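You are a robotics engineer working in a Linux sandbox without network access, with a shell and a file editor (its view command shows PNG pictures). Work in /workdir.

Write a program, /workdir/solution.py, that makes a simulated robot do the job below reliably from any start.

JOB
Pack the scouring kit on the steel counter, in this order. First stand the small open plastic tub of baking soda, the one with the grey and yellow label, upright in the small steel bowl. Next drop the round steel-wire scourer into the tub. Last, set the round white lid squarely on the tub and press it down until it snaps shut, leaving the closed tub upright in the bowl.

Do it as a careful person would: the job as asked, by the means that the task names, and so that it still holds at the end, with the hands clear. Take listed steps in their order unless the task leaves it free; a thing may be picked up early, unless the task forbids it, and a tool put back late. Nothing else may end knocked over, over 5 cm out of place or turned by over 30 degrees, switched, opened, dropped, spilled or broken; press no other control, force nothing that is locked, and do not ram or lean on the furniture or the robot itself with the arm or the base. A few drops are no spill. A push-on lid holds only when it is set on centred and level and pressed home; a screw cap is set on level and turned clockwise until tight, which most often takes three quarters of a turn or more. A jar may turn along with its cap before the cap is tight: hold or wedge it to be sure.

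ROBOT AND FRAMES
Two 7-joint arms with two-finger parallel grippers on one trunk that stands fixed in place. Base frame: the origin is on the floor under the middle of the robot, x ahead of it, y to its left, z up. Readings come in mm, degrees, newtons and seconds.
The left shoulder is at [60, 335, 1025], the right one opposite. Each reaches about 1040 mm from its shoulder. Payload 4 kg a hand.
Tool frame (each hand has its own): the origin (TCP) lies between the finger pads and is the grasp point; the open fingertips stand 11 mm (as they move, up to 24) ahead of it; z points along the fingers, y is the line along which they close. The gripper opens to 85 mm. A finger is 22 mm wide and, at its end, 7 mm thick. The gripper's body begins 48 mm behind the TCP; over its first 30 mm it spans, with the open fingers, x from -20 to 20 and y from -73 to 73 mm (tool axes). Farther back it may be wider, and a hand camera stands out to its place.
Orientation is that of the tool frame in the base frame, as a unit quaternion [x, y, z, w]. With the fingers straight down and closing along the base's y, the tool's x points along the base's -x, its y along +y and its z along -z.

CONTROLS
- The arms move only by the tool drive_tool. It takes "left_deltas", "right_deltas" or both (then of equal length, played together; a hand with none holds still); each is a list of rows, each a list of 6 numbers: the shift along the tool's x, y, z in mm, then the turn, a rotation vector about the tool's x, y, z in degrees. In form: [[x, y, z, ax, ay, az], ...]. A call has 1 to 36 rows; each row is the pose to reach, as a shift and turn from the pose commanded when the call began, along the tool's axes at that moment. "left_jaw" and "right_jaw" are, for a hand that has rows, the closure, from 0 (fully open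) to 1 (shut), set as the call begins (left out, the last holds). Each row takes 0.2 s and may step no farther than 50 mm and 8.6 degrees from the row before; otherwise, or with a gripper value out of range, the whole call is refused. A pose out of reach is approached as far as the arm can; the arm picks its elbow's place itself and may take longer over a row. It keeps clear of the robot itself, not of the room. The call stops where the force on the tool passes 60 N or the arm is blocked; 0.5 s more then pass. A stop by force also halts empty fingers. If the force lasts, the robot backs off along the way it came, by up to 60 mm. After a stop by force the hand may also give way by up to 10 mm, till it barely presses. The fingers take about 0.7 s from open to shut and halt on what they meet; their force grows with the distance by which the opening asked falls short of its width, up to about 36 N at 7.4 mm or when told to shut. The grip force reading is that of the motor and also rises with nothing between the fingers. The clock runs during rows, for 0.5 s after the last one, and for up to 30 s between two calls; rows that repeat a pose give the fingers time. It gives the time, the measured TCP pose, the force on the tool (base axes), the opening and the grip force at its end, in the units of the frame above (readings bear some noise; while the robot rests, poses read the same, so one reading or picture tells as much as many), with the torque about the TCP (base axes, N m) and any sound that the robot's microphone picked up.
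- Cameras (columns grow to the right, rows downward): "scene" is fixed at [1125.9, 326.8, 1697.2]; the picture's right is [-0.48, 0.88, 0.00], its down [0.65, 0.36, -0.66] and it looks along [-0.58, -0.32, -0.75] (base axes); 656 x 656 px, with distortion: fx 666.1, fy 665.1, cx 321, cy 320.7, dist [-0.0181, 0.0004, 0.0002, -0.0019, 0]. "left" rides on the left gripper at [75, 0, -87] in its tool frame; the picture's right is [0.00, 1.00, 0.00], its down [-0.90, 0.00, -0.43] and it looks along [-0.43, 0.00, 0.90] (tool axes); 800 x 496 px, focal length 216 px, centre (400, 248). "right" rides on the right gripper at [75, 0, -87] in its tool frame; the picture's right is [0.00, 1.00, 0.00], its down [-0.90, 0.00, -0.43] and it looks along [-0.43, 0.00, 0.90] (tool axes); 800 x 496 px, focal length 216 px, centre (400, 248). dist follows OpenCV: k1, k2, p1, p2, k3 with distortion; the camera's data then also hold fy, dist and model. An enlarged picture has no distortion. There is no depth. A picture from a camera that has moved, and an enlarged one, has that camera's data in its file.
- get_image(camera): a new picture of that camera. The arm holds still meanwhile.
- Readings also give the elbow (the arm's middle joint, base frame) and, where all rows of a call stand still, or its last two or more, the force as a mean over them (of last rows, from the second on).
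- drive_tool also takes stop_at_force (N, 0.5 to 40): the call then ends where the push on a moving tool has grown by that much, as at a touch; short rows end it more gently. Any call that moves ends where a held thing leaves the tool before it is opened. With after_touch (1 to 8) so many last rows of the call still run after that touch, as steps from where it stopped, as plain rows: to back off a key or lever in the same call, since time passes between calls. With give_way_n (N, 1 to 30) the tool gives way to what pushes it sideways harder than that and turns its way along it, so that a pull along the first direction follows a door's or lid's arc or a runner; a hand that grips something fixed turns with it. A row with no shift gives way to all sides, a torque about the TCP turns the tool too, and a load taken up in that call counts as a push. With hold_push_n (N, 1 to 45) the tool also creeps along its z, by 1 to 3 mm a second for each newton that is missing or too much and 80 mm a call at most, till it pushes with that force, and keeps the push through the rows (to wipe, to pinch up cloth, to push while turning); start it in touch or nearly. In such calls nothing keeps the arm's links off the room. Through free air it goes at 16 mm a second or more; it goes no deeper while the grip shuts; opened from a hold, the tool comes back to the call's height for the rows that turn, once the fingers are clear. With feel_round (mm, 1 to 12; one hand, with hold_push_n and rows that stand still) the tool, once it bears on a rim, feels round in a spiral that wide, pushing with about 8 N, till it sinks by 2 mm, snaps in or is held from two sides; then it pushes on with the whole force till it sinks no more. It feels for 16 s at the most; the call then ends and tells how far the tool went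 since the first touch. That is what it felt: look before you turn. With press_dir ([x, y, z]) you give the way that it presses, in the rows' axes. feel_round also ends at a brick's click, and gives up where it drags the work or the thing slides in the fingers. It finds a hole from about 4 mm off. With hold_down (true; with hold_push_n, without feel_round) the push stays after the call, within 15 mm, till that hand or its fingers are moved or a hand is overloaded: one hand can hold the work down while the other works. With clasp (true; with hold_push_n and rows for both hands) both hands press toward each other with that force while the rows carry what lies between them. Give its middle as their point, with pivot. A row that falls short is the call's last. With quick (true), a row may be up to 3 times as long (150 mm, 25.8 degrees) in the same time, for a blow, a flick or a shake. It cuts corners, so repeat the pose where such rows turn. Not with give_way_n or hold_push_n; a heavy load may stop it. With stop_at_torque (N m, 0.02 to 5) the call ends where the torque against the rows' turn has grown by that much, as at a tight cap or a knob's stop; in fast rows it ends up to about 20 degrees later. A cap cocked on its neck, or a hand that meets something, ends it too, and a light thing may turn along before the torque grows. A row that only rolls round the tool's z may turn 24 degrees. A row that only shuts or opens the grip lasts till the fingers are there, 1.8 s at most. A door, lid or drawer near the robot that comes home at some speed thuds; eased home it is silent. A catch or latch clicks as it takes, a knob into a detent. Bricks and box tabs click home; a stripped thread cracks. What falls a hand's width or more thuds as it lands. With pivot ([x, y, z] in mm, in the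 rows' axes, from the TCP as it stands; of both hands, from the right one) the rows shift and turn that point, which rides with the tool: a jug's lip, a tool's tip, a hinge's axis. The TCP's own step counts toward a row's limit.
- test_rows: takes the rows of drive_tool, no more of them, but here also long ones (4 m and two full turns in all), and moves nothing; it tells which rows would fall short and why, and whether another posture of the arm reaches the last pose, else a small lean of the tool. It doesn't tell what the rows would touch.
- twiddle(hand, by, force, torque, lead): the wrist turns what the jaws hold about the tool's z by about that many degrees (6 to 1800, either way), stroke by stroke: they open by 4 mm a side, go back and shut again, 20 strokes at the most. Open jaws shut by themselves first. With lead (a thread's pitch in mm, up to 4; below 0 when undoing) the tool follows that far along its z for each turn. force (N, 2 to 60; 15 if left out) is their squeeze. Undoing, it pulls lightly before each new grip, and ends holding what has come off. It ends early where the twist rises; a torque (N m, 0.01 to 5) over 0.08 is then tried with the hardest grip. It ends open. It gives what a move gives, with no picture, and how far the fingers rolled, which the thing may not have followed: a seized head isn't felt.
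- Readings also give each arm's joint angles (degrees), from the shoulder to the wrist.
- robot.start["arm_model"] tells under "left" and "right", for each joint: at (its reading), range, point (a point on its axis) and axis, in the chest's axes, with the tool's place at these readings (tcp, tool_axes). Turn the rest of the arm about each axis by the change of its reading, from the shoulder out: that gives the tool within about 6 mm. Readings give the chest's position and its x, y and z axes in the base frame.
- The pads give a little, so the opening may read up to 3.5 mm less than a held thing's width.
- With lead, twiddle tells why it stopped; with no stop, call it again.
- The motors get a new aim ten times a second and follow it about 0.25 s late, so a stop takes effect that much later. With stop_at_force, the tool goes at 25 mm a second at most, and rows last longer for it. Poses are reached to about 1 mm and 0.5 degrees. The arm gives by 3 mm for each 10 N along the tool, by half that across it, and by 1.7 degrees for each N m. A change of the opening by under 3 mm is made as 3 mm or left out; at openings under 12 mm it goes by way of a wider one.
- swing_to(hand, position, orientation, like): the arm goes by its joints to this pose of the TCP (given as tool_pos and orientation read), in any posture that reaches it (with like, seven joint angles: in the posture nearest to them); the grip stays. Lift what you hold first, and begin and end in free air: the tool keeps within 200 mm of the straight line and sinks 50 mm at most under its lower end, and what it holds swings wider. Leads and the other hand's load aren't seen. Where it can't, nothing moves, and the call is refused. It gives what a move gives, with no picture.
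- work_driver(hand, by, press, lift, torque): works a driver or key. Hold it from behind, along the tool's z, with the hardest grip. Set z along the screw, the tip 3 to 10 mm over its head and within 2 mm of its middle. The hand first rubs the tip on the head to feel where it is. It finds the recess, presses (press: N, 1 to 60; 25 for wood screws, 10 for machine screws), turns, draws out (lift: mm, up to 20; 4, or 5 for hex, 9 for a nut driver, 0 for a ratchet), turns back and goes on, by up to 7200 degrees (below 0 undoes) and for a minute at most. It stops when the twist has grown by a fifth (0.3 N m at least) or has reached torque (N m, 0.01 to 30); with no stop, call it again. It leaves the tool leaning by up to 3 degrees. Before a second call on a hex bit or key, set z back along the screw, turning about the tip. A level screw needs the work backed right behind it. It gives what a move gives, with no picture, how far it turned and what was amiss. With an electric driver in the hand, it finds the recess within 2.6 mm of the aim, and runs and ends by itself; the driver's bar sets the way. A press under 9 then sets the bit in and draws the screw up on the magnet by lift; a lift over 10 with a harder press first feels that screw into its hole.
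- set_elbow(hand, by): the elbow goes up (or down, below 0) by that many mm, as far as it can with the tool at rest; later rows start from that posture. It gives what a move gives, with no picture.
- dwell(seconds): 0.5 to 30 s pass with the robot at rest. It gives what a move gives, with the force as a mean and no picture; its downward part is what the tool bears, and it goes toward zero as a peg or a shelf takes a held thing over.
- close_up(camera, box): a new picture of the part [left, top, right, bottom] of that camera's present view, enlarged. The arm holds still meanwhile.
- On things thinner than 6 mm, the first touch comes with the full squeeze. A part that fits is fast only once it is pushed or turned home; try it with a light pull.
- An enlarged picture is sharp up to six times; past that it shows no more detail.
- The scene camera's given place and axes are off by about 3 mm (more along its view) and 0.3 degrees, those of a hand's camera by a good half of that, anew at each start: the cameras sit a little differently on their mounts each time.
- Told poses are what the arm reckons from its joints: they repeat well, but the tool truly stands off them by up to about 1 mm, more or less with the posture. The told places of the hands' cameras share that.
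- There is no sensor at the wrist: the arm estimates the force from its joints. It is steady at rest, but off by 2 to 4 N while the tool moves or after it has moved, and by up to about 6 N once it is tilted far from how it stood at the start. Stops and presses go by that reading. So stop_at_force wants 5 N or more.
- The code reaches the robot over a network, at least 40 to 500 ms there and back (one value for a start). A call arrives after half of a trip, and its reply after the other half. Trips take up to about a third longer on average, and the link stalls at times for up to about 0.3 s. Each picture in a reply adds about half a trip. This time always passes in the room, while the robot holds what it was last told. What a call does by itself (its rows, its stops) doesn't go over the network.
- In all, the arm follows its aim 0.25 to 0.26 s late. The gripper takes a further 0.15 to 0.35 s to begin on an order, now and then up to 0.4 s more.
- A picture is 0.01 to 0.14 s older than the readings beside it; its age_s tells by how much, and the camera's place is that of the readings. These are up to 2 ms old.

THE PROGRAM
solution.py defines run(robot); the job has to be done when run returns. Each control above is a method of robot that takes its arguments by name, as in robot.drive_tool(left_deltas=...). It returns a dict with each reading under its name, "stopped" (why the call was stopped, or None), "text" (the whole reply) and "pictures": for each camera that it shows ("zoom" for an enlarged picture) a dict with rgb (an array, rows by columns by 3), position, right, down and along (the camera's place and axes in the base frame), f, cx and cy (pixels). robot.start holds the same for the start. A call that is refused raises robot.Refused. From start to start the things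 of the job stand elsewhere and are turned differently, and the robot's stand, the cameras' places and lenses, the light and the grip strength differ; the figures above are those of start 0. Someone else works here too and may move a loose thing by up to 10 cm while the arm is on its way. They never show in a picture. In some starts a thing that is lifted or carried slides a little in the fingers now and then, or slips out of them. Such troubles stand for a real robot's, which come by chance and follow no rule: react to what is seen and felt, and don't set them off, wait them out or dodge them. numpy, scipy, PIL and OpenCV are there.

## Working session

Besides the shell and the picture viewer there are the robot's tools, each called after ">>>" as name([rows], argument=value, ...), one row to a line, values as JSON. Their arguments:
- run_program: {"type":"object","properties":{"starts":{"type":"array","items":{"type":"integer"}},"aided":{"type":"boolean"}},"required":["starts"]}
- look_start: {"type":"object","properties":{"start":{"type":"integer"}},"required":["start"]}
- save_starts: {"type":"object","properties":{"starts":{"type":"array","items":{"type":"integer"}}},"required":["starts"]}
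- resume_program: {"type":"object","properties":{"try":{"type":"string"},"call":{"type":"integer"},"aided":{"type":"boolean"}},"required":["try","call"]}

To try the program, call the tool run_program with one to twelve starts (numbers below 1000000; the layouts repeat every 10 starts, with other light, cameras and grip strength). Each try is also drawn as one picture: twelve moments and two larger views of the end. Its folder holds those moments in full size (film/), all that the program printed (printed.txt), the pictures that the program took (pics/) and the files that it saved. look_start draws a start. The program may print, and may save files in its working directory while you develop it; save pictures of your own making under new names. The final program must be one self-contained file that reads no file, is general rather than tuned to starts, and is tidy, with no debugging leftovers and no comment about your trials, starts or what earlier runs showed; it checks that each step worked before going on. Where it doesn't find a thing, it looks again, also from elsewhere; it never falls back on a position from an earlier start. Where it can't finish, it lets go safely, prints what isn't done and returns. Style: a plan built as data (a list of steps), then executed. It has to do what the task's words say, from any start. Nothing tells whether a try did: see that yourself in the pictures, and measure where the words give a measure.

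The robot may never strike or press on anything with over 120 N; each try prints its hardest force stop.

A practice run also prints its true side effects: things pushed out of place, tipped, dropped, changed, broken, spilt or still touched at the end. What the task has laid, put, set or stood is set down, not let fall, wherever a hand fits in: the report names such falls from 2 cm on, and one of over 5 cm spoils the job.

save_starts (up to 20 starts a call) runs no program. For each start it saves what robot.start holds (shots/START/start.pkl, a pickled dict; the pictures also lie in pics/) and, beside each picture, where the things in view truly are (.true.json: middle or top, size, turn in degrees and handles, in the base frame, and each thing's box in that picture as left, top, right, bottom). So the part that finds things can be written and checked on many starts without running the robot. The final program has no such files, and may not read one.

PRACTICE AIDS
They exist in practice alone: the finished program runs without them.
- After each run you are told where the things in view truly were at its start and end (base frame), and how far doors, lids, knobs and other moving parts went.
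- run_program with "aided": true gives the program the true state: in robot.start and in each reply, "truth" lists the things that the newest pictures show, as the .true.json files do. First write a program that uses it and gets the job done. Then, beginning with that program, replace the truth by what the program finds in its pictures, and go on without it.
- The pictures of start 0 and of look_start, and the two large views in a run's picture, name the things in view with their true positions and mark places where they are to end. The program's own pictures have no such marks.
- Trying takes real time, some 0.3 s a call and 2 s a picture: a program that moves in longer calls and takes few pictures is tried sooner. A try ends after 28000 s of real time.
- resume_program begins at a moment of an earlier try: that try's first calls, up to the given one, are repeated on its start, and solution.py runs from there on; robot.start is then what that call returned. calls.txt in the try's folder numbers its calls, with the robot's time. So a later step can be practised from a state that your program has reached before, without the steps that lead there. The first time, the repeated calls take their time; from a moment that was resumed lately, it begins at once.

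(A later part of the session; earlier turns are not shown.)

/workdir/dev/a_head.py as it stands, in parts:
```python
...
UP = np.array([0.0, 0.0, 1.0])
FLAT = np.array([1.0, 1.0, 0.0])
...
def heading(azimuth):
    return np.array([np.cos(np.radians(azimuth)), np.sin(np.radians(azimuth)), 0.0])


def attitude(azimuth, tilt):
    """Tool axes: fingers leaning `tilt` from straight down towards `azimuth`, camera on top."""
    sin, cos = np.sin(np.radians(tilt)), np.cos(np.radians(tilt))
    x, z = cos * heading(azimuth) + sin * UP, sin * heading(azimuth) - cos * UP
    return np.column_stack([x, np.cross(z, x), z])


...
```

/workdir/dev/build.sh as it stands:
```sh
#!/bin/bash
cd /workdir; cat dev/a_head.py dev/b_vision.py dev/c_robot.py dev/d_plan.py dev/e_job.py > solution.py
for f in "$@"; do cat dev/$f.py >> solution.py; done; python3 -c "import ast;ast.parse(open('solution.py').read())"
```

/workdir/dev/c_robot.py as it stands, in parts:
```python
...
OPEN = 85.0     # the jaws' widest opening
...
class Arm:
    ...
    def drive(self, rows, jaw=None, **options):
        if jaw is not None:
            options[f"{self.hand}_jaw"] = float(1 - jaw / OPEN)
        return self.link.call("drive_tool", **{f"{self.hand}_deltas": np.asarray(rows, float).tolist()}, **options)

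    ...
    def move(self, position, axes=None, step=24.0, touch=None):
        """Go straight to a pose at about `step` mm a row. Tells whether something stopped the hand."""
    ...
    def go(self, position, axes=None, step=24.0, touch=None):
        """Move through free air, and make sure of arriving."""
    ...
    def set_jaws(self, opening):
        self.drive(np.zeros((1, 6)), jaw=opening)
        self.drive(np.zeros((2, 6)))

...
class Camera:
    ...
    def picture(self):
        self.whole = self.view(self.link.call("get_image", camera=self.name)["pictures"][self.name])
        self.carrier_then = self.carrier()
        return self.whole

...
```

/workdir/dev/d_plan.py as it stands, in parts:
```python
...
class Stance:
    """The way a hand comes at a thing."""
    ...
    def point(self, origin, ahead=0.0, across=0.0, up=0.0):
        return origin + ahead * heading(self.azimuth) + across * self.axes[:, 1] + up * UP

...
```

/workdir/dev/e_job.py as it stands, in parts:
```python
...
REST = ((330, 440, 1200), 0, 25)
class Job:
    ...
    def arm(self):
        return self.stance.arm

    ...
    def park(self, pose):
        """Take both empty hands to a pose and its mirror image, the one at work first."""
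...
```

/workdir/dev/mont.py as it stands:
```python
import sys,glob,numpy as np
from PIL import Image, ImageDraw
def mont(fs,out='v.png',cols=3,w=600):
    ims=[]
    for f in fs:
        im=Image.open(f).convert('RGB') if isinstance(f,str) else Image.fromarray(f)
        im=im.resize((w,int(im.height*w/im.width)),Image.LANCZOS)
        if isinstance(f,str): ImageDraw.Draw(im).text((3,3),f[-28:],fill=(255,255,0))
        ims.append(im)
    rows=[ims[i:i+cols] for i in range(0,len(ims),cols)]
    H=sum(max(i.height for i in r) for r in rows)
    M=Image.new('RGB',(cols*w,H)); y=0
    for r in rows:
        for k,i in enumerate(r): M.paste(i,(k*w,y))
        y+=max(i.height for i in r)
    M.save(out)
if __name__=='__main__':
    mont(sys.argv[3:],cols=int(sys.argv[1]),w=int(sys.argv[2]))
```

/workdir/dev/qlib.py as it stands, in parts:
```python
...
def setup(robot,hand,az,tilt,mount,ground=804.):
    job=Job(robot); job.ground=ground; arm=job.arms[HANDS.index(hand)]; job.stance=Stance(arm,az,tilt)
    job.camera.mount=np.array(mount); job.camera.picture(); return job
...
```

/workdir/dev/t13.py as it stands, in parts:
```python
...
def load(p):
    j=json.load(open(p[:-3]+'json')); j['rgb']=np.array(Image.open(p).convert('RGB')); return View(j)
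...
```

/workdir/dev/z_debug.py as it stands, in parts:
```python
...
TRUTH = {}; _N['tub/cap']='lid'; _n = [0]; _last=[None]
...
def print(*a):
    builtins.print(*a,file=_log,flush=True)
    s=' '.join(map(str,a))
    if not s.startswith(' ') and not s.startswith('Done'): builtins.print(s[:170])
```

View /workdir/runs/028_start27/film.png

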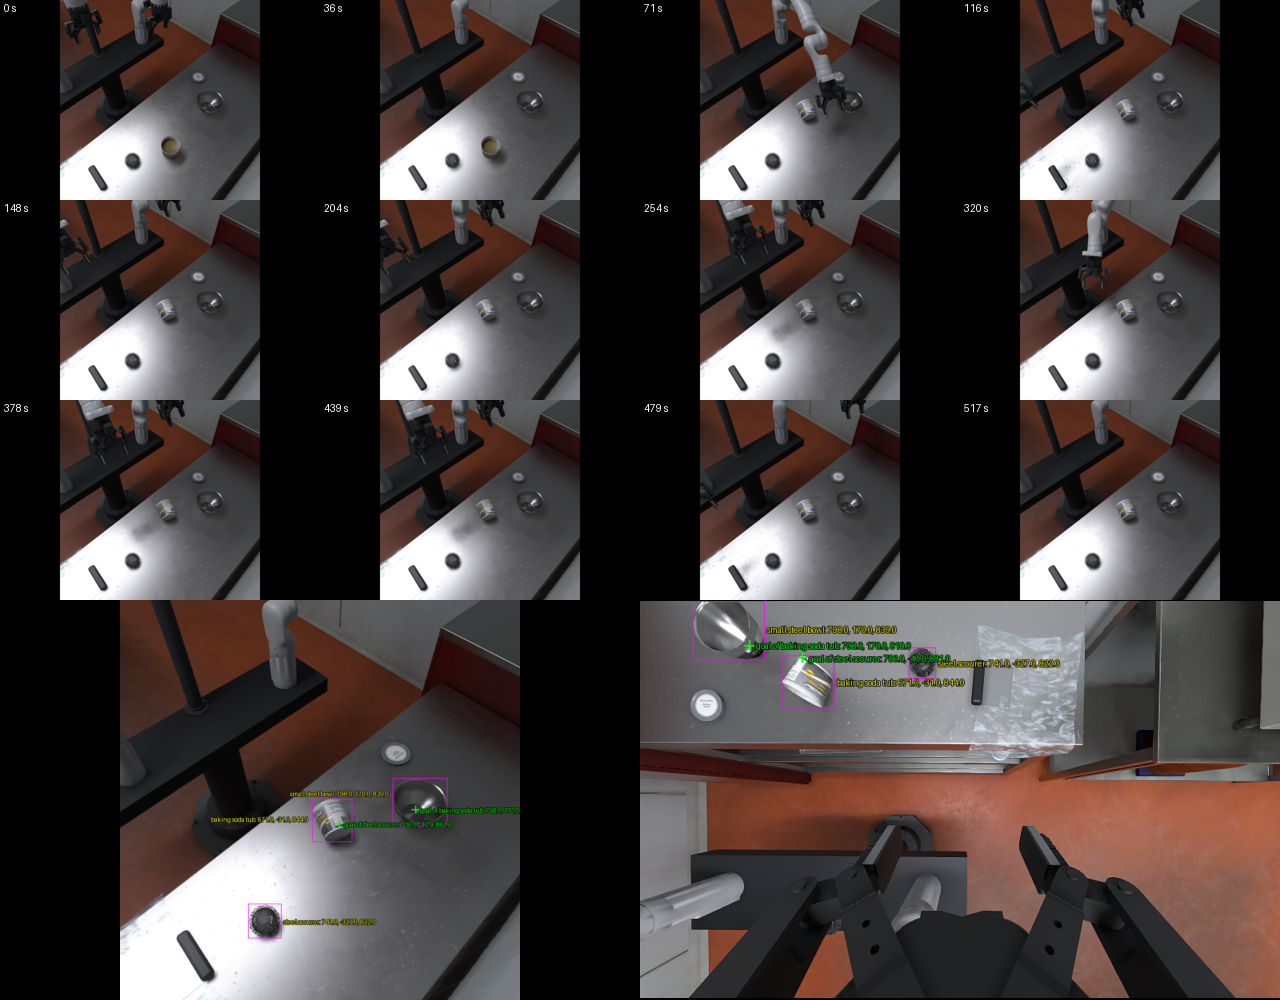

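```bash
cd /workdir; sed -n 53,130p runs/028_start29/log.txt | cut -c1-150 | grep -v "see tub"; sed -n 98,130p runs/028_start29/calls.txt | cut -c1-260
```

```text
 [113] route ('lid', 'tub') right 41.25 41.25 60 cost 1.6 ground 804.1
   [119] see lid 1.00 [643.3 254.3 807.1] lean [0.2 0. ] err [-0.7  0.3 -1.9] tilt 0 
   [122] see lid 1.00 [643.7 254.6 807.9] lean [0.2 0. ] err [-0.3  0.6 -1.1] tilt 0 
   [124] see lid 1.00 [643.8 254.4 807.9] lean [0.2 0. ] err [-0.2  0.4 -1.1] tilt 0 
Trying again to snap the lid onto the tub: the lid was not gripped.
 [132] route ('lid', 'tub') right 48.75 26.25 60 cost 1.4 ground 804.1
   [138] see lid 1.00 [652.4 262.7 807.2] lean [0.2 0.1] err [-0.6 -0.3 -1.8] tilt 0 
   [141] see lid 1.00 [653.2 262.8 808.1] lean [0.2 0. ] err [ 0.2 -0.2 -0.9] tilt 0 
   [143] see lid 1.00 [653.  262.6 807.8] lean [0.2 0. ] err [-0.  -0.4 -1.2] tilt 0 
Trying again to snap the lid onto the tub: the lid was not gripped.
 [151] route ('lid', 'tub') right 33.75 33.75 60 cost 1.4 ground 804.1
   [157] see lid 1.00 [662.1 272.9 807.1] lean [0.2 0. ] err [ 0.1 -0.1 -1.9] tilt 0 
   [160] see lid 1.00 [663.  272.8 807.7] lean [0.2 0. ] err [ 1.  -0.2 -1.3] tilt 0 
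   [162] see lid 1.00 [662.6 273.3 807.5] lean [ 0.2 -0. ] err [ 0.6  0.3 -1.5] tilt 0 
Trying again to snap the lid onto the tub: the lid was not gripped.
 [170] route ('lid', 'tub') right 41.25 41.25 60 cost 1.6 ground 804.1
   [176] see lid 1.00 [673.2 281.  807.4] lean [0.2 0. ] err [ 0.2  0.  -1.6] tilt 0 
   [179] see lid 1.00 [673.5 281.2 808.7] lean [0.2 0. ] err [ 0.5  0.2 -0.3] tilt 0 
   [181] see lid 1.00 [673.5 281.3 807.7] lean [0.2 0. ] err [ 0.5  0.3 -1.3] tilt 0 
Trying again to snap the lid onto the tub: the lid was not gripped.
 [189] route ('lid', 'tub') right 48.75 26.25 60 cost 1.4 ground 804.1
   [195] see lid 1.00 [683.1 290.9 807.1] lean [0.2 0. ] err [ 0.1 -0.1 -1.9] tilt 0 
   [198] see lid 1.00 [683.4 291.6 808.1] lean [0.2 0. ] err [ 0.4  0.6 -0.9] tilt 0 
   [200] see lid 1.00 [683.6 291.4 807.3] lean [0.2 0. ] err [ 0.6  0.4 -1.7] tilt 0 
Trying again to snap the lid onto the tub: the lid was not gripped.
 [210] route ('lid', 'tub') left -33.75 -11.25 60 cost 1.3 ground 804.1
   [216] see lid 1.00 [693.2 299.2 807.5] lean [-0.2 -0. ] err [ 1.2  0.2 -1.5] tilt 0 
   [219] see lid 1.00 [692.5 299.2 808. ] lean [-0.2 -0. ] err [ 0.5  0.2 -1. ] tilt 0 
   [221] see lid 1.00 [692.6 299.4 808.2] lean [-0.2 -0. ] err [ 0.6  0.4 -0.8] tilt 0 
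Trying again to snap the lid onto the tub: the lid was not gripped.
 [229] route ('lid', 'tub') left -26.25 -3.75 60 cost 1.6 ground 804.1
   [235] see lid 1.00 [703.3 293.  807.6] lean [-0.2 -0.1] err [ 1.3  0.  -1.4] tilt 0 
   [238] see lid 1.00 [702.9 292.6 807.7] lean [-0.2 -0. ] err [ 0.9 -0.4 -1.3] tilt 0 
   [240] see lid 1.00 [702.9 292.9 808.1] lean [-0.2 -0.1] err [ 0.9 -0.1 -0.9] tilt 0 
Trying again to snap the lid onto the tub: the lid was not gripped.
Not done (too many tries): snap the lid onto the tub
END snap False ('tub', [922.0, 162.0, 853.0], 1) ('bowl', [922.0, 161.0, 839.0], 0) ('lid', [717.0, 286.0, 809.0], 0)
98 177.3 s drive_tool
99 183.5 s drive_tool
100 183.8 s close_up
101 185.9 s drive_tool
102 186.3 s close_up
103 190.4 s drive_tool
104 191.8 s drive_tool
105 193.1 s drive_tool
106 195.8 s drive_tool
107 196.2 s close_up
108 197.6 s drive_tool
109 198.0 s get_image
110 198.5 s get_image
111 199.1 s get_image
112 199.8 s close_up
113 200.4 s test_rows
114 201.9 s drive_tool
115 203.1 s drive_tool
116 206.4 s drive_tool
117 206.7 s close_up
118 210.4 s drive_tool
119 210.8 s close_up
120 212.3 s drive_tool
121 218.5 s drive_tool
122 218.8 s close_up
123 221.1 s drive_tool
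124 221.5 s close_up
125 225.7 s drive_tool
126 226.9 s drive_tool
127 228.2 s drive_tool
128 229.4 s drive_tool
129 230.6 s drive_tool
130 232.9 s drive_tool
```

```bash
cd /workdir; grep -A3 "see_bowl" runs/028_start{21,23,28,29,30}/log.txt | cut -c10-150 | grep -v "^$"; ls runs/028_start29/pics | tail -60 | head -30
```

```text
start21/log.txt:   see_bowl
start21/log.txt-   [37] see bowl 0.42 [536.  156.6 843.4] lean [ 0. -0.] err [ 2.  -1.4  4.4] tilt 0 
start21/log.txt-   [38] see bowl 0.50 [531.3 159.8 840.5] lean [ 0. -0.] err [-2.7  1.8  1.5] tilt 0 
start21/log.txt-   [39] see bowl 0.53 [534.7 153.4 850.6] lean [ 0. -0.] err [ 0.7 -4.6 11.6] tilt 0 
start21/log.txt:   see_bowl
start21/log.txt-   [86] see bowl 0.62 [529.3 154.2 839.6] lean [ 0. -0.] err [0.3 0.2 0.6] tilt 0 
start21/log.txt-   [87] see bowl 0.77 [526.3 156.  841.3] lean [ 0. -0.] err [-2.7  2.   2.3] tilt 0 
start21/log.txt-   [88] see bowl 0.83 [529.9 150.  849.7] lean [ 0.  -0.1] err [ 0.9 -4.  10.7] tilt 0 
start21/log.txt:   see_bowl
start21/log.txt-   [129] see bowl 0.34 [531.1 152.  852.8] lean [ 0. -0.] err [ 2.1 -2.  13.8] tilt 0 
start21/log.txt-   [130] see bowl 0.71 [526.3 155.9 841.3] lean [ 0. -0.] err [-2.7  1.9  2.3] tilt 0 
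start21/log.txt-   [131] see bowl 0.64 [529.8 150.3 849.2] lean [ 0. -0.] err [ 0.8 -3.7 10.2] tilt 0 
start23/log.txt:   see_bowl
start23/log.txt-   [38] see bowl 0.53 [808.4  90.  846.4] lean [0. 0.] err [-1.6 -0.   7.4] tilt 0 
start23/log.txt-   [39] see bowl 0.47 [804.8  86.3 842.1] lean [0. 0.] err [-5.2 -3.7  3.1] tilt 0 
start23/log.txt-   [40] see bowl 0.60 [814.2  82.1 846. ] lean [-0.  0.] err [ 4.2 -7.9  7. ] tilt 0 
start23/log.txt:   see_bowl
start23/log.txt-   [88] see bowl 0.62 [805.6  90.6 839.3] lean [0. 0.] err [-0.4  0.6  0.3] tilt 0 
start23/log.txt-   [89] see bowl 0.64 [802.7  92.8 842.4] lean [0. 0.] err [-3.3  2.8  3.4] tilt 0 
start23/log.txt-   [90] see bowl 0.74 [809.9  81.3 847.1] lean [ 0. -0.] err [ 3.9 -8.7  8.1] tilt 0 
start23/log.txt:   see_bowl
start23/log.txt-   [128] see bowl 0.32 [806.   85.9 840.5] lean [0. 0.] err [-0.  -4.1  1.5] tilt 0 
start23/log.txt-   [129] see bowl 0.38 [803.1  92.5 841.7] lean [0. 0.] err [-2.9  2.5  2.7] tilt 0 
start23/log.txt-   [130] see bowl 0.66 [810.1  82.  846.4] lean [0. 0.] err [ 4.1 -8.   7.4] tilt 0 
start28/log.txt:   see_bowl
start28/log.txt-   [37] see bowl 0.54 [761.7 261.1 842.9] lean [0. 0.] err [-0.3 -1.9  3.9] tilt 0 
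start28/log.txt-   [38] see bowl 0.59 [757.6 256.9 838. ] lean [0.1 0. ] err [-4.4 -6.1 -1. ] tilt 0 
start28/log.txt-   [39] see bowl 0.47 [756.6 280.7 887.4] lean [0. 0.] err [-5.4 17.7 48.4] tilt 0 
start28/log.txt:   see_bowl
start28/log.txt-   [88] see bowl 0.69 [756.6 264.9 838.8] lean [0.1 0.1] err [ 0.6  0.9 -0.2] tilt 0 
start28/log.txt-   [89] see bowl 0.67 [751.8 258.3 838.2] lean [0.1 0.1] err [-4.2 -5.7 -0.8] tilt 0 
start28/log.txt-   [90] see bowl 0.70 [761.7 266.5 842.5] lean [0.  0.1] err [5.7 2.5 3.5] tilt 0 
start28/log.txt:   see_bowl
start28/log.txt-   [130] see bowl 0.37 [756.8 262.7 852.1] lean [0.1 0.1] err [ 0.8 -1.3 13.1] tilt 0 
start28/log.txt-   [131] see bowl 0.55 [752.3 266.1 842.9] lean [0.1 0.1] err [-3.7  2.1  3.9] tilt 0 
start28/log.txt-   [132] see bowl 0.69 [761.8 266.5 842.3] lean [0.  0.1] err [5.8 2.5 3.3] tilt 0 
start29/log.txt:   see_bowl
start29/log.txt-   [37] see bowl 0.42 [927.6 159.  843.4] lean [-0. -0.] err [-0.4 -2.   4.4] tilt 0 
start29/log.txt-   [38] see bowl 0.07 [907.5 132.5 838.9] lean [-0. -0.] err [-20.5 -28.5  -0.1] tilt 0 
start29/log.txt-   [39] see bowl 0.55 [922.5 152.9 845.5] lean [-0. -0.] err [-5.5 -8.1  6.5] tilt 0 
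start29/log.txt:   see_bowl
start29/log.txt-   [70] see bowl 0.67 [922.3 161.8 838.3] lean [-0. -0.] err [ 0.3  0.8 -0.7] tilt 0 
start29/log.txt-   [71] see bowl 0.09 [917.6 155.5 839.5] lean [-0. -0.] err [-4.4 -5.5  0.5] tilt 0 
start29/log.txt-   [72] see bowl 0.78 [916.2 150.  848.8] lean [-0. -0.] err [ -5.8 -11.    9.8] tilt 0 
start30/log.txt:   see_bowl
start30/log.txt-   [38] see bowl 0.48 [852.2 101.1 843.5] lean [0. 0.] err [ 1.2 -1.9  4.5] tilt 0 
start30/log.txt-   [39] see bowl 0.37 [848.5 107.  848.7] lean [0. 0.] err [-2.5  4.   9.7] tilt 0 
start30/log.txt-   [40] see bowl 0.57 [854.2  92.1 843.4] lean [-0.  0.] err [  3.2 -10.9   4.4] tilt 0 
start30/log.txt:   see_bowl
start30/log.txt-   [73] see bowl 0.66 [850.1 105.2 839.8] lean [0. 0.] err [2.1 4.2 0.8] tilt 0 
start30/log.txt-   [74] see bowl 0.49 [840.4  91.1 846.8] lean [0. 0.] err [-7.6 -9.9  7.8] tilt 0 
start30/log.txt-   [75] see bowl 0.66 [851.8  88.6 845.6] lean [0. 0.] err [  3.8 -12.4   6.6] tilt 0 
start30/log.txt:   see_bowl
start30/log.txt-   [116] see bowl 0.38 [848.9 102.  847.9] lean [0. 0.] err [0.9 1.  8.9] tilt 0 
start30/log.txt-   [117] see bowl 0.37 [846.  104.8 847.6] lean [0. 0.] err [-2.   3.8  8.6] tilt 0 
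start30/log.txt-   [118] see bowl 0.55 [851.8  88.6 845.7] lean [0. 0.] err [  3.8 -12.4   6.7] tilt 0 
138_zoom.json
138_zoom.png
143_zoom.json
143_zoom.png
146_zoom.json
146_zoom.png
149_zoom.json
149_zoom.png
151_zoom.json
151_zoom.png
165_zoom.json
165_zoom.png
167_zoom.json
167_zoom.png
171_zoom.json
171_zoom.png
173_zoom.json
173_zoom.png
186_zoom.json
186_zoom.png
188_zoom.json
188_zoom.png
192_zoom.json
192_zoom.png
194_zoom.json
194_zoom.png
207_zoom.json
207_zoom.png
210_zoom.json
210_zoom.png
```

```bash
cd /workdir; ls runs/028_start29/pics/*.png | xargs -n1 basename | tr '\n' ' '; cd runs/028_start29/pics; python3 /workdir/dev/mont.py 3 520 $(ls *_zoom.png | sed -n '24,29p'); mv v.png /workdir/v.png
```

```text
000_left.png 000_right.png 000_scene.png 005_left.png 006_right.png 007_scene.png 008_zoom.png 009_zoom.png 010_zoom.png 012_zoom.png 013_zoom.png 014_zoom.png 024_zoom.png 026_zoom.png 030_zoom.png 033_zoom.png 035_zoom.png 042_zoom.png 044_zoom.png 047_zoom.png 048_zoom.png 049_zoom.png 050_zoom.png 063_zoom.png 065_zoom.png 071_zoom.png 073_zoom.png 077_zoom.png 080_zoom.png 085_zoom.png 089_zoom.png 090_zoom.png 091_zoom.png 099_zoom.png 100_zoom.png 109_zoom.png 110_zoom.png 119_zoom.png 121_zoom.png 125_zoom.png 127_zoom.png 133_zoom.png 135_left.png 136_right.png 137_scene.png 138_zoom.png 143_zoom.png 146_zoom.png 149_zoom.png 151_zoom.png 165_zoom.png 167_zoom.png 171_zoom.png 173_zoom.png 186_zoom.png 188_zoom.png 192_zoom.png 194_zoom.png 207_zoom.png 210_zoom.png 213_zoom.png 215_zoom.png 228_zoom.png 231_zoom.png 234_zoom.png 236_zoom.png 252_zoom.png 254_zoom.png 257_zoom.png 259_zoom.png 272_zoom.png 274_zoom.png 278_zoom.png 280_zoom.png 291_scene.png 
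```

View /workdir/v.png

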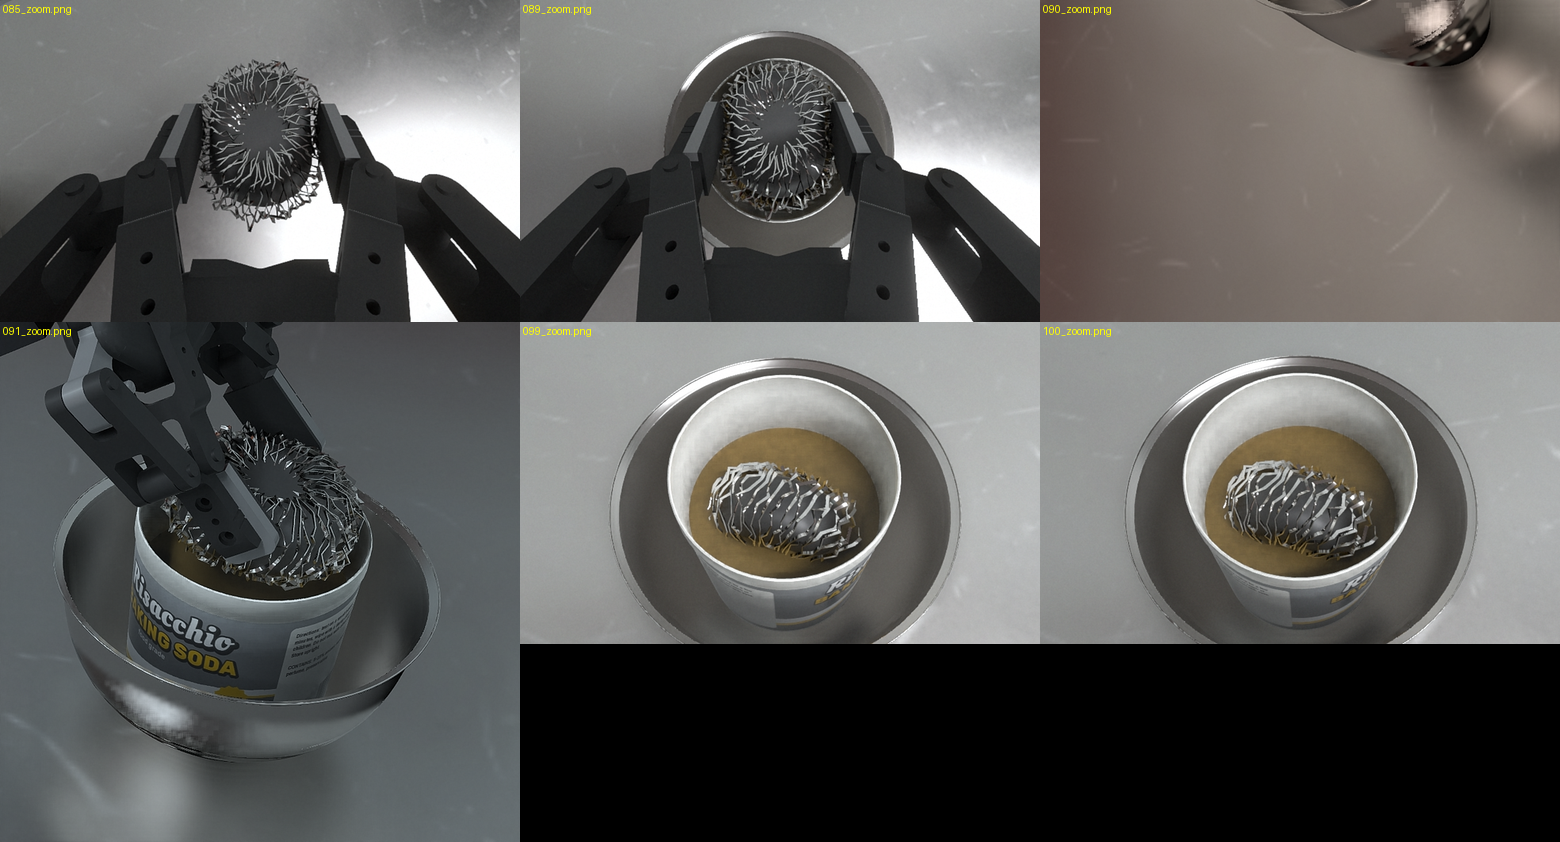

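```bash
cd /workdir/runs/028_start29/pics; python3 /workdir/dev/mont.py 3 520 127_zoom.png 151_zoom.png 173_zoom.png 194_zoom.png 215_zoom.png 280_zoom.png; mv v.png /workdir/v.png; cd /workdir; for s in 21 23 28 30; do grep -A7 "route ('lid" runs/028_start$s/log.txt | grep -E "route|load" | cut -c1-120; done
```

```text
 [108] route ('lid', 'tub') right 11.25 33.75 60 cost 3.6 ground 806.4
     load [25.7 -0.1 -7.2] w 85.3 gf 25.1
 [107] route ('lid', 'tub') right 33.75 33.75 60 cost 1.1 ground 804.9
     load [25.3 -0.1 -7.2] w 85.2 gf 29.8
 [109] route ('lid', 'tub') right 56.25 33.75 60 cost 1.2 ground 803.2
     load [25.5  0.1 -7.6] w 84.7 gf 20.6
 [94] route ('lid', 'tub') right 33.75 33.75 60 cost 1.0 ground 805.5
     load [25.4  0.  -7.4] w 84.6 gf 28.2
```

View /workdir/v.png

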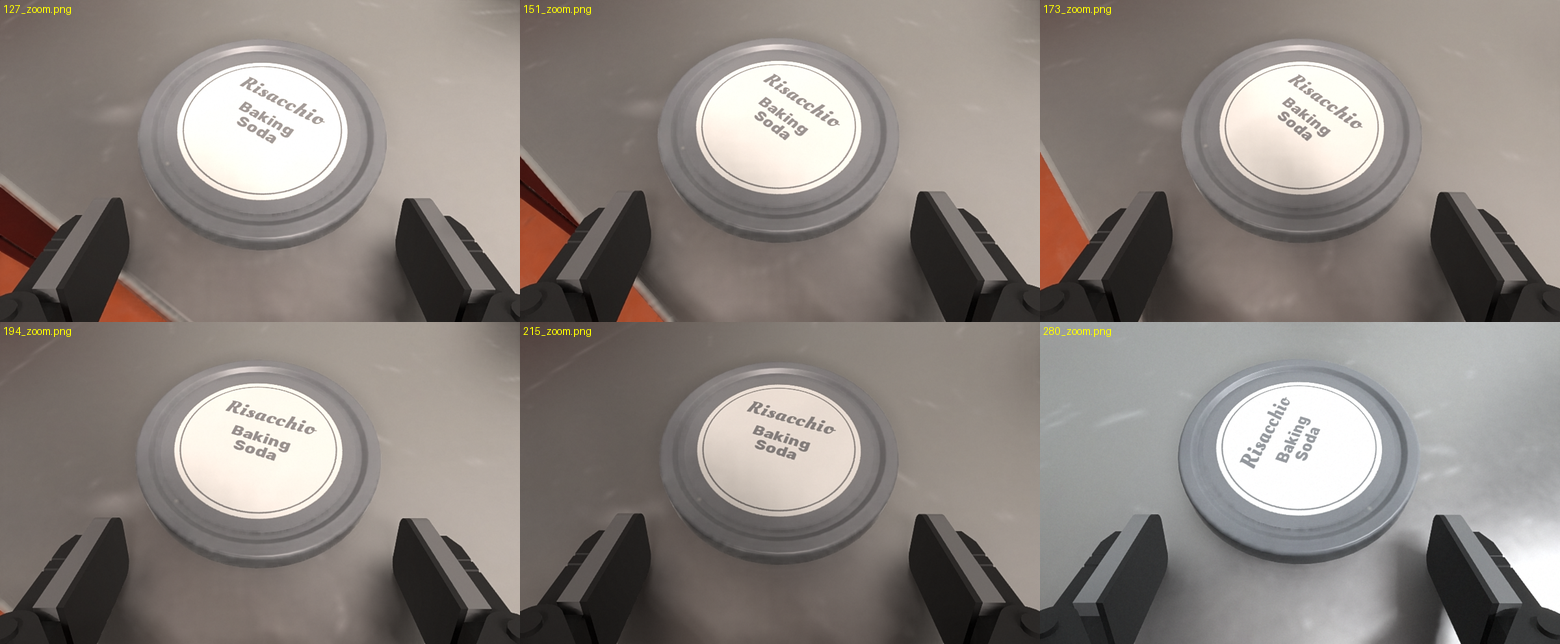

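```bash
cd /workdir
head -3 runs/028_start29/log.txt; python3 - <<E
import json,glob
f=sorted(glob.glob('/workdir/shots/*/pics/*scene*.true.json'))[0]
for t in json.load(open(f)) if isinstance(json.load(open(f)),list) else json.load(open(f)).items(): print(t)
E
cat dev/q4.py; sed -n 1,30p dev/p8.py | cut -c1-200
```

```text
   mount left [ 74.7  -0.1 -86.2] 0.75
   mount right [ 75.   -0.8 -85.8] 0.71
   [8] see tub 0.98 [729.1 -92.2 846.9] lean [0.1 0. ] err [-1.9 -1.2 -0.1] tilt 0 
('time_s', 0.0)
('things', [{'name': 'baking soda tub', 'centre': [787.0, -154.0, 847.0], 'size': [86.0, 86.0, 85.0], 'yaw': -60.0, 'tilt': 0, 'foot_top_z': [804.0, 890.0], 'box': [111, 393, 177, 470]}, {'name': 'small steel bowl', 'centre': [851.0, 103.0, 839.0], 'size': [143.0, 141.0, 69.0], 'yaw': -41.0, 'tilt': 0, 'foot_top_z': [804.0, 873.0], 'box': [215, 494, 328, 603]}, {'name': 'steel scourer', 'centre': [667.0, -2.0, 822.0], 'size': [74.0, 74.0, 35.0], 'yaw': 145.0, 'tilt': 0, 'foot_top_z': [804.0, 839.0], 'box': [253, 402, 303, 448]}, {'name': 'lid', 'centre': [675.0, 300.0, 809.0], 'size': [94.0, 94.0, 10.0], 'yaw': -90.0, 'tilt': 0, 'foot_top_z': [804.0, 814.0], 'box': [427, 491, 495, 556]}])
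def run(robot):
    job=setup(robot,'left',15,60,[74.8,-1.3,-88.8]); arm=job.arm; st=job.stance
    tub=np.array([533,156,969.])
    print(job.link.readings['left_joint angles'])
    for az in (15,0,-15,-30):
      st=Stance(arm,az,60)
      for name,p in (('side',st.point(tub,-80,-110)),('over',st.point(tub,-25)),('look',st.point(tub,-75))):
        shift=arm.axes.T@(p-arm.position); turn=Rotation.from_matrix(arm.axes.T@st.axes).as_rotvec(degrees=True)
        r=robot.test_rows(left_deltas=[np.append(shift,turn).tolist()])
        builtins.print(az,name,st.reaches(p),{k:v for k,v in r.items() if k not in('truth','pictures') and (az==15 and name=='side' or k=='text')})
def run(robot):
    g=Rig(robot); h='left'
    def T(n):
        t=g.truth[n]; return np.array(t['centre'])
    def show(n):
        print('    ',n[-4:],{k:v for k,v in g.truth[n].items() if k not in('box','name','corners','size')})
    TUB,BOWL,SC='baking soda tub','small steel bowl','steel scourer'
    g.pic('scene'); L=T('lid')
    R=att(0,65); z=804+14.6+1.5
    g.swing(h,[L[0]-40,L[1],900],R); g.pic(h)
    for k in range(3):
        L=T('lid')
        g.move(h,[L[0]-32,L[1],z+15],R,jaw=0); g.move(h,[L[0]-32,L[1],z],R,v=5); g.move(h,[L[0]-21,L[1],z],R,v=2)
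        g.jaw(h,1-76/85,3); g.st(h,'grip')
        if g.last[h+'_grip_width']>84: break
    g.by(h,[0,0,130],v=15); show('lid'); rel=g.rot(h).T@(T('lid')-g.pos(h)); t=T(TUB)
    R2=att(-15,65)
    g.move(h,np.r_[t[:2],930]-R2@rel,R2,v=15); g.pic(h); g.pic('scene'); g.zoom('scene',T(TUB),180); show('lid'); show(TUB)
    g.by(h,np.r_[(t-T('lid'))[:2]+[0,2],0]); show('lid')
    g.by(h,[0,0,-36],v=1.5,stop_at_force=5); g.st(h,'touch'); show('lid'); show(TUB); g.pic(h); g.zoom('scene',T(TUB),180)
    g.jaw(h,0); g.st(h,'open'); show('lid')
    g.by(h,-g.rot(h)[:,2]*20); g.by(h,[0,0,40]); show('lid'); g.pic(h); g.zoom('scene',T(TUB),180)
    R3=att(-15,30); L=T('lid'); g.jaw(h,1)
    tip=R3@[-11,0,24.5]
    g.move(h,L+[0,0,20]-tip,R3)
    for F in (5,10,15,20,30,40):
        g.by(h,[0,0,-25],v=1,stop_at_force=F); g.st(h,f'press{F}'); show('lid')
        g.by(h,[0,0,8])
    print(g.last['text'][-300:])
    g.by(h,[0,0,60]); g.zoom('scene',T(TUB),180); show('lid'); show(TUB); show(BOWL)
```

```bash
cd /workdir; cat > dev/q5.py <<'E'
def trial(job,arm,rel,tilt,closing,push=5,dz=0,az0=0,lift=True):
    t=TRUTH['lid']; c=np.array(t['centre'],float); c[2]=804
    az=t['yaw']+rel; az=az0+(az-az0+11.25)%22.5-11.25
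    st=job.stance=Stance(arm,az,tilt); ax=st.axes
    corner=ax@np.array([-11,0,11.]) if tilt>20 else ax@np.array([11,0,11.])
    low=st.tip_drop
    def at(ahead,up=0): 
        p=st.point(c,ahead)-corner*FLAT; p[2]=804+low+1.6+dz+up; return p
    arm.move(at(-45,15),ax,step=8); arm.move(at(-40),ax,step=5); arm.move(at(-21+push),ax,step=2)
    c1=np.array(TRUTH['lid']['centre']); y1=TRUTH['lid']['yaw']
    arm.set_jaws(closing); r=job.link.readings; w=arm.width; gf=r[arm.hand+'_grip_force']
    c2=np.array(TRUTH['lid']['centre']); y2=TRUTH['lid']['yaw']; up=''
    if lift and gf>5:
        arm.move(arm.position+15*UP,step=5); arm.drive(np.zeros((10,6))); up=f"lift z{TRUTH['lid']['centre'][2]} t{TRUTH['lid']['tilt']} w{arm.width}"
        arm.move(arm.position-15*UP,step=5)
    print(f"rel {rel} ({(az-y1)%22.5:.0f}>{(az-y2)%22.5:.0f}) tilt {tilt} cl {closing} dz {dz}: ahead {(c1-arm.position-corner)@heading(az):.1f} w {w} gf {gf} moved {(c2-c1)@heading(az):.0f}",up)
    arm.set_jaws(OPEN); arm.move(st.point(arm.position,-15,up=15),step=8)
def start(robot,hand='right',az=33.75):
    job=setup(robot,hand,az,60,[75,-.8,-85.8]); job.cameras['scene'].picture(); return job
E
cat > dev/q6.py <<'E'
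def run(robot):
    job=start(robot); job.park(REST); arm=job.arms[0]
    arm.go(np.array([560,250,900.]),attitude(0,60))
    for rel in (11,11,0,4,8,14,18): trial(job,arm,rel,60,77)
    for cl in (82,0): trial(job,arm,11,60,cl)
    for tilt in (72,45,30,0):
        for rel in (11,0): trial(job,arm,rel,tilt,77)
E
dev/build.sh z_debug qlib q5 q6
```

```text
(no output)
```

>>> resume_program(try="028_start29", call=102, aided=true)

```text
start 29: the program ran to its end; ended at 495 s after 168 calls; force stops 0; side effects: none; picture: runs/029_start29/film.png
truly, at the start (base frame, mm): baking soda tub middle [731.0, -91.0, 847.0], turned -61.0 degrees; small steel bowl middle [928.0, 161.0, 839.0], turned 102.0 degrees; steel scourer middle [853.0, -106.0, 822.0], turned -32.0 degrees; lid middle [639.0, 250.0, 809.0], turned -90.0 degrees
truly, at the end (base frame, mm): baking soda tub middle [922.0, 162.0, 853.0], turned -40.0 degrees; small steel bowl middle [922.0, 161.0, 839.0], turned 103.0 degrees; steel scourer middle [921.0, 163.0, 851.0]; lid middle [820.0, 230.0, 809.0], turned -103.0 degrees; baked arepa middle [713.0, 215.0, 466.0]; baked arepa middle [713.0, 100.0, 466.0]; arepa tray middle [770.0, 100.0, 462.0], turned -88.0 degrees; baked arepa middle [713.0, -15.0, 466.0]
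rel 11 (11>11) tilt 60 cl 77 dz 0: ahead 35.3 w 81.9 gf 1.2 moved -8 
rel 11 (8>9) tilt 60 cl 77 dz 0: ahead 20.4 w 84.0 gf 22.6 moved 1 lift z824.0 t1 w84.0
rel 0 (0>2) tilt 60 cl 77 dz 0: ahead 22.2 w 76.8 gf 0.3 moved 13 
rel 4 (5>9) tilt 60 cl 77 dz 0: ahead 20.5 w 81.3 gf 18.0 moved 5 lift z822.0 t1 w80.9
rel 8 (9>10) tilt 60 cl 77 dz 0: ahead 20.1 w 84.3 gf 22.2 moved 2 lift z823.0 t0 w84.3
rel 14 (13>13) tilt 60 cl 77 dz 0: ahead 19.7 w 84.3 gf 22.6 moved 1 lift z823.0 t0 w84.3
rel 18 (17>13) tilt 60 cl 77 dz 0: ahead 20.9 w 81.9 gf 18.6 moved 4 lift z823.0 t0 w81.9
rel 11 (11>11) tilt 60 cl 82 dz 0: ahead 21.5 w 85.3 gf 18.9 moved 0 lift z825.0 t0 w85.3
rel 11 (11>11) tilt 60 cl 0 dz 0: ahead 20.1 w 85.3 gf 38.4 moved 0 lift z824.0 t0 w85.3
rel 11 (11>11) tilt 72 cl 77 dz 0: ahead 14.2 w 81.9 gf 18.8 moved 2 lift z816.0 t3 w81.9
rel 0 (0>2) tilt 72 cl 77 dz 0: ahead 18.9 w 77.2 gf 0.0 moved 9 
rel 11 (11>12) tilt 45 cl 77 dz 0: ahead 23.7 w 77.5 gf 0.1 moved 17 
rel 0 (22>22) tilt 45 cl 77 dz 0: ahead 24.4 w 77.5 gf 0.5 moved 10 
rel 11 (11>11) tilt 30 cl 77 dz 0: ahead 25.6 w 76.8 gf 4.3 moved 8 
rel 0 (0>0) tilt 30 cl 77 dz 0: ahead 27.4 w 76.8 gf 4.3 moved 5 
rel 11 (11>14) tilt 0 cl 77 dz 0: ahead 18.5 w 79.9 gf 16.6 moved 6 lift z823.0 t0 w79.9
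rel 0 (0>0) tilt 0 cl 77 dz 0: ahead 28.6 w 77.5 gf 0.9 moved 0
```

```bash
cd /workdir
grep -n "lid" runs/026_start27/log.txt | sed -n 1,22p | cut -c1-150; sed -n 92,112p runs/026_start27/calls.txt | tr '\n' ';'; ls runs/026_start27/pics/*.png | xargs -n1 basename | sed -n 40,75p | tr '\n' ' '
```

```text
5:   [10] see lid 1.00 [625.6 299.7 806.8] lean [-0.  0.] err [ 1.6 -0.3 -2.2] tilt 0 
41: [84] stance ('lid', 'tub') right 56.25 60 ground 807.3 joints [ 42.  42.  18.  74. -36.  26.  31.]
42:   [88] see lid 1.00 [625.7 299.7 807.6] lean [-0.1 -0.1] err [ 1.7 -0.3 -1.4] tilt 0 
43:   [91] see lid 1.00 [625.3 299.5 808.7] lean [-0.1 -0.1] err [ 1.3 -0.5 -0.3] tilt 0 
44:   [93] see lid 1.00 [625.2 299.8 808.9] lean [-0.1 -0.1] err [ 1.2 -0.2 -0.1] tilt 0 
45:   [98] see lid 1.00 [628.3 304.2 960.5] lean [-0.1 -0.2] err [ 0.3  0.2 -0.5] tilt 0 
48:Trying again to snap the lid onto the tub: the right hand was stopped: stopped in row 8 (right hand): the held thing left the tool; the commanded p
49:   [100] see lid 0.51 [766.6 152.4 941.4] lean [-1.9 -0.7] err [  54.6 -113.6  127.4] tilt 174 
50:   [104] see lid 0.42 [760.5 144.2 940.9] lean [-2. -1.] err [  48.5 -121.8  126.9] tilt 174 
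51:   [106] see lid 0.44 [781.4 138.5 941.2] lean [-1.  -0.2] err [  69.4 -127.5  127.2] tilt 174 
52:   [108] see lid 0.32 [765.5 169.4 935.2] lean [-0.1  4.8] err [ 53.5 -96.6 121.2] tilt 174 
53:   [112] see lid 0.10 [742.7 304.9 810.2] lean [0. 0.] err [30.7 38.9 -3.8] tilt 174 
54:   [113] see lid 0.20 [723.3 250.8 835.7] lean [-0. -0.] err [ 11.3 -15.2  21.7] tilt 174 
55:   [114] see lid 0.15 [710.1 268.3 821.8] lean [ 0. -0.] err [-1.9  2.3  7.8] tilt 174 
56:   [115] see lid 0.13 [733.9 109.9 795.4] lean [ 0. -0.] err [  21.9 -156.1  -18.6] tilt 174 
57:   [116] see lid 0.10 [734.1 106.5 818.6] lean [-0. -0.] err [  22.1 -159.5    4.6] tilt 174 
58:   [117] see lid 0.21 [769.6  76.5 815.6] lean [-0. -0.] err [  57.6 -189.5    1.6] tilt 174 
59:   [118] see lid 0.14 [643.6 228.  830.7] lean [-0.  0.] err [-68.4 -38.   16.7] tilt 174 
60:   [119] see lid 0.12 [636.8 261.8 787. ] lean [ 0. -0.] err [-75.2  -4.2 -27. ] tilt 174 
61:   [120] see lid 0.10 [618.4 240.8 815.2] lean [ 0. -0.] err [-93.6 -25.2   1.2] tilt 174 
62:   [127] see lid 0.17 [756.6 205.9 806.1] lean [ 0. -0.] err [ 44.6 -60.1  -7.9] tilt 174 
63:   [128] see lid 0.17 [709.4 263.5 807.5] lean [-0.  0.] err [-2.6 -2.5 -6.5] tilt 174 
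92 182.4 s drive_tool;93 182.8 s close_up;94 187.2 s drive_tool;95 188.6 s drive_tool;96 189.9 s drive_tool;97 193.1 s drive_tool;98 193.4 s close_up;99 196.0 s drive_tool;100 196.3 s close_up;101 198.3 s drive_tool;102 199.7 s drive_tool;103 201.0 s drive_tool;104 201.4 s close_up;105 203.6 s drive_tool;106 203.9 s close_up;107 206.5 s drive_tool;108 206.8 s close_up;109 207.7 s get_image;110 208.2 s get_image;111 208.7 s get_image;112 209.4 s close_up;132_zoom.png 134_zoom.png 135_left.png 136_right.png 137_scene.png 138_zoom.png 139_zoom.png 140_zoom.png 141_zoom.png 142_zoom.png 143_zoom.png 144_zoom.png 145_zoom.png 146_zoom.png 151_left.png 152_right.png 153_scene.png 154_zoom.png 155_zoom.png 156_zoom.png 157_zoom.png 158_zoom.png 159_zoom.png 160_zoom.png 161_zoom.png 162_zoom.png 166_left.png 167_right.png 168_scene.png 169_zoom.png 170_zoom.png 171_zoom.png 172_zoom.png 173_zoom.png 174_zoom.png 175_zoom.png 
```

```bash
cd /workdir/runs/026_start27/pics; python3 /workdir/dev/mont.py 3 520 151_left.png 152_right.png 153_scene.png 155_zoom.png 156_zoom.png 154_zoom.png; mv v.png /workdir/v.png; tail -2 ../log.txt | cut -c1-200
```

```text
Not done (too many tries): snap the lid onto the tub
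END snap False ('tub', [792.0, 170.0, 853.0], 1) ('bowl', [792.0, 170.0, 839.0], 0) ('lid', [712.0, 266.0, 814.0], 174)
```

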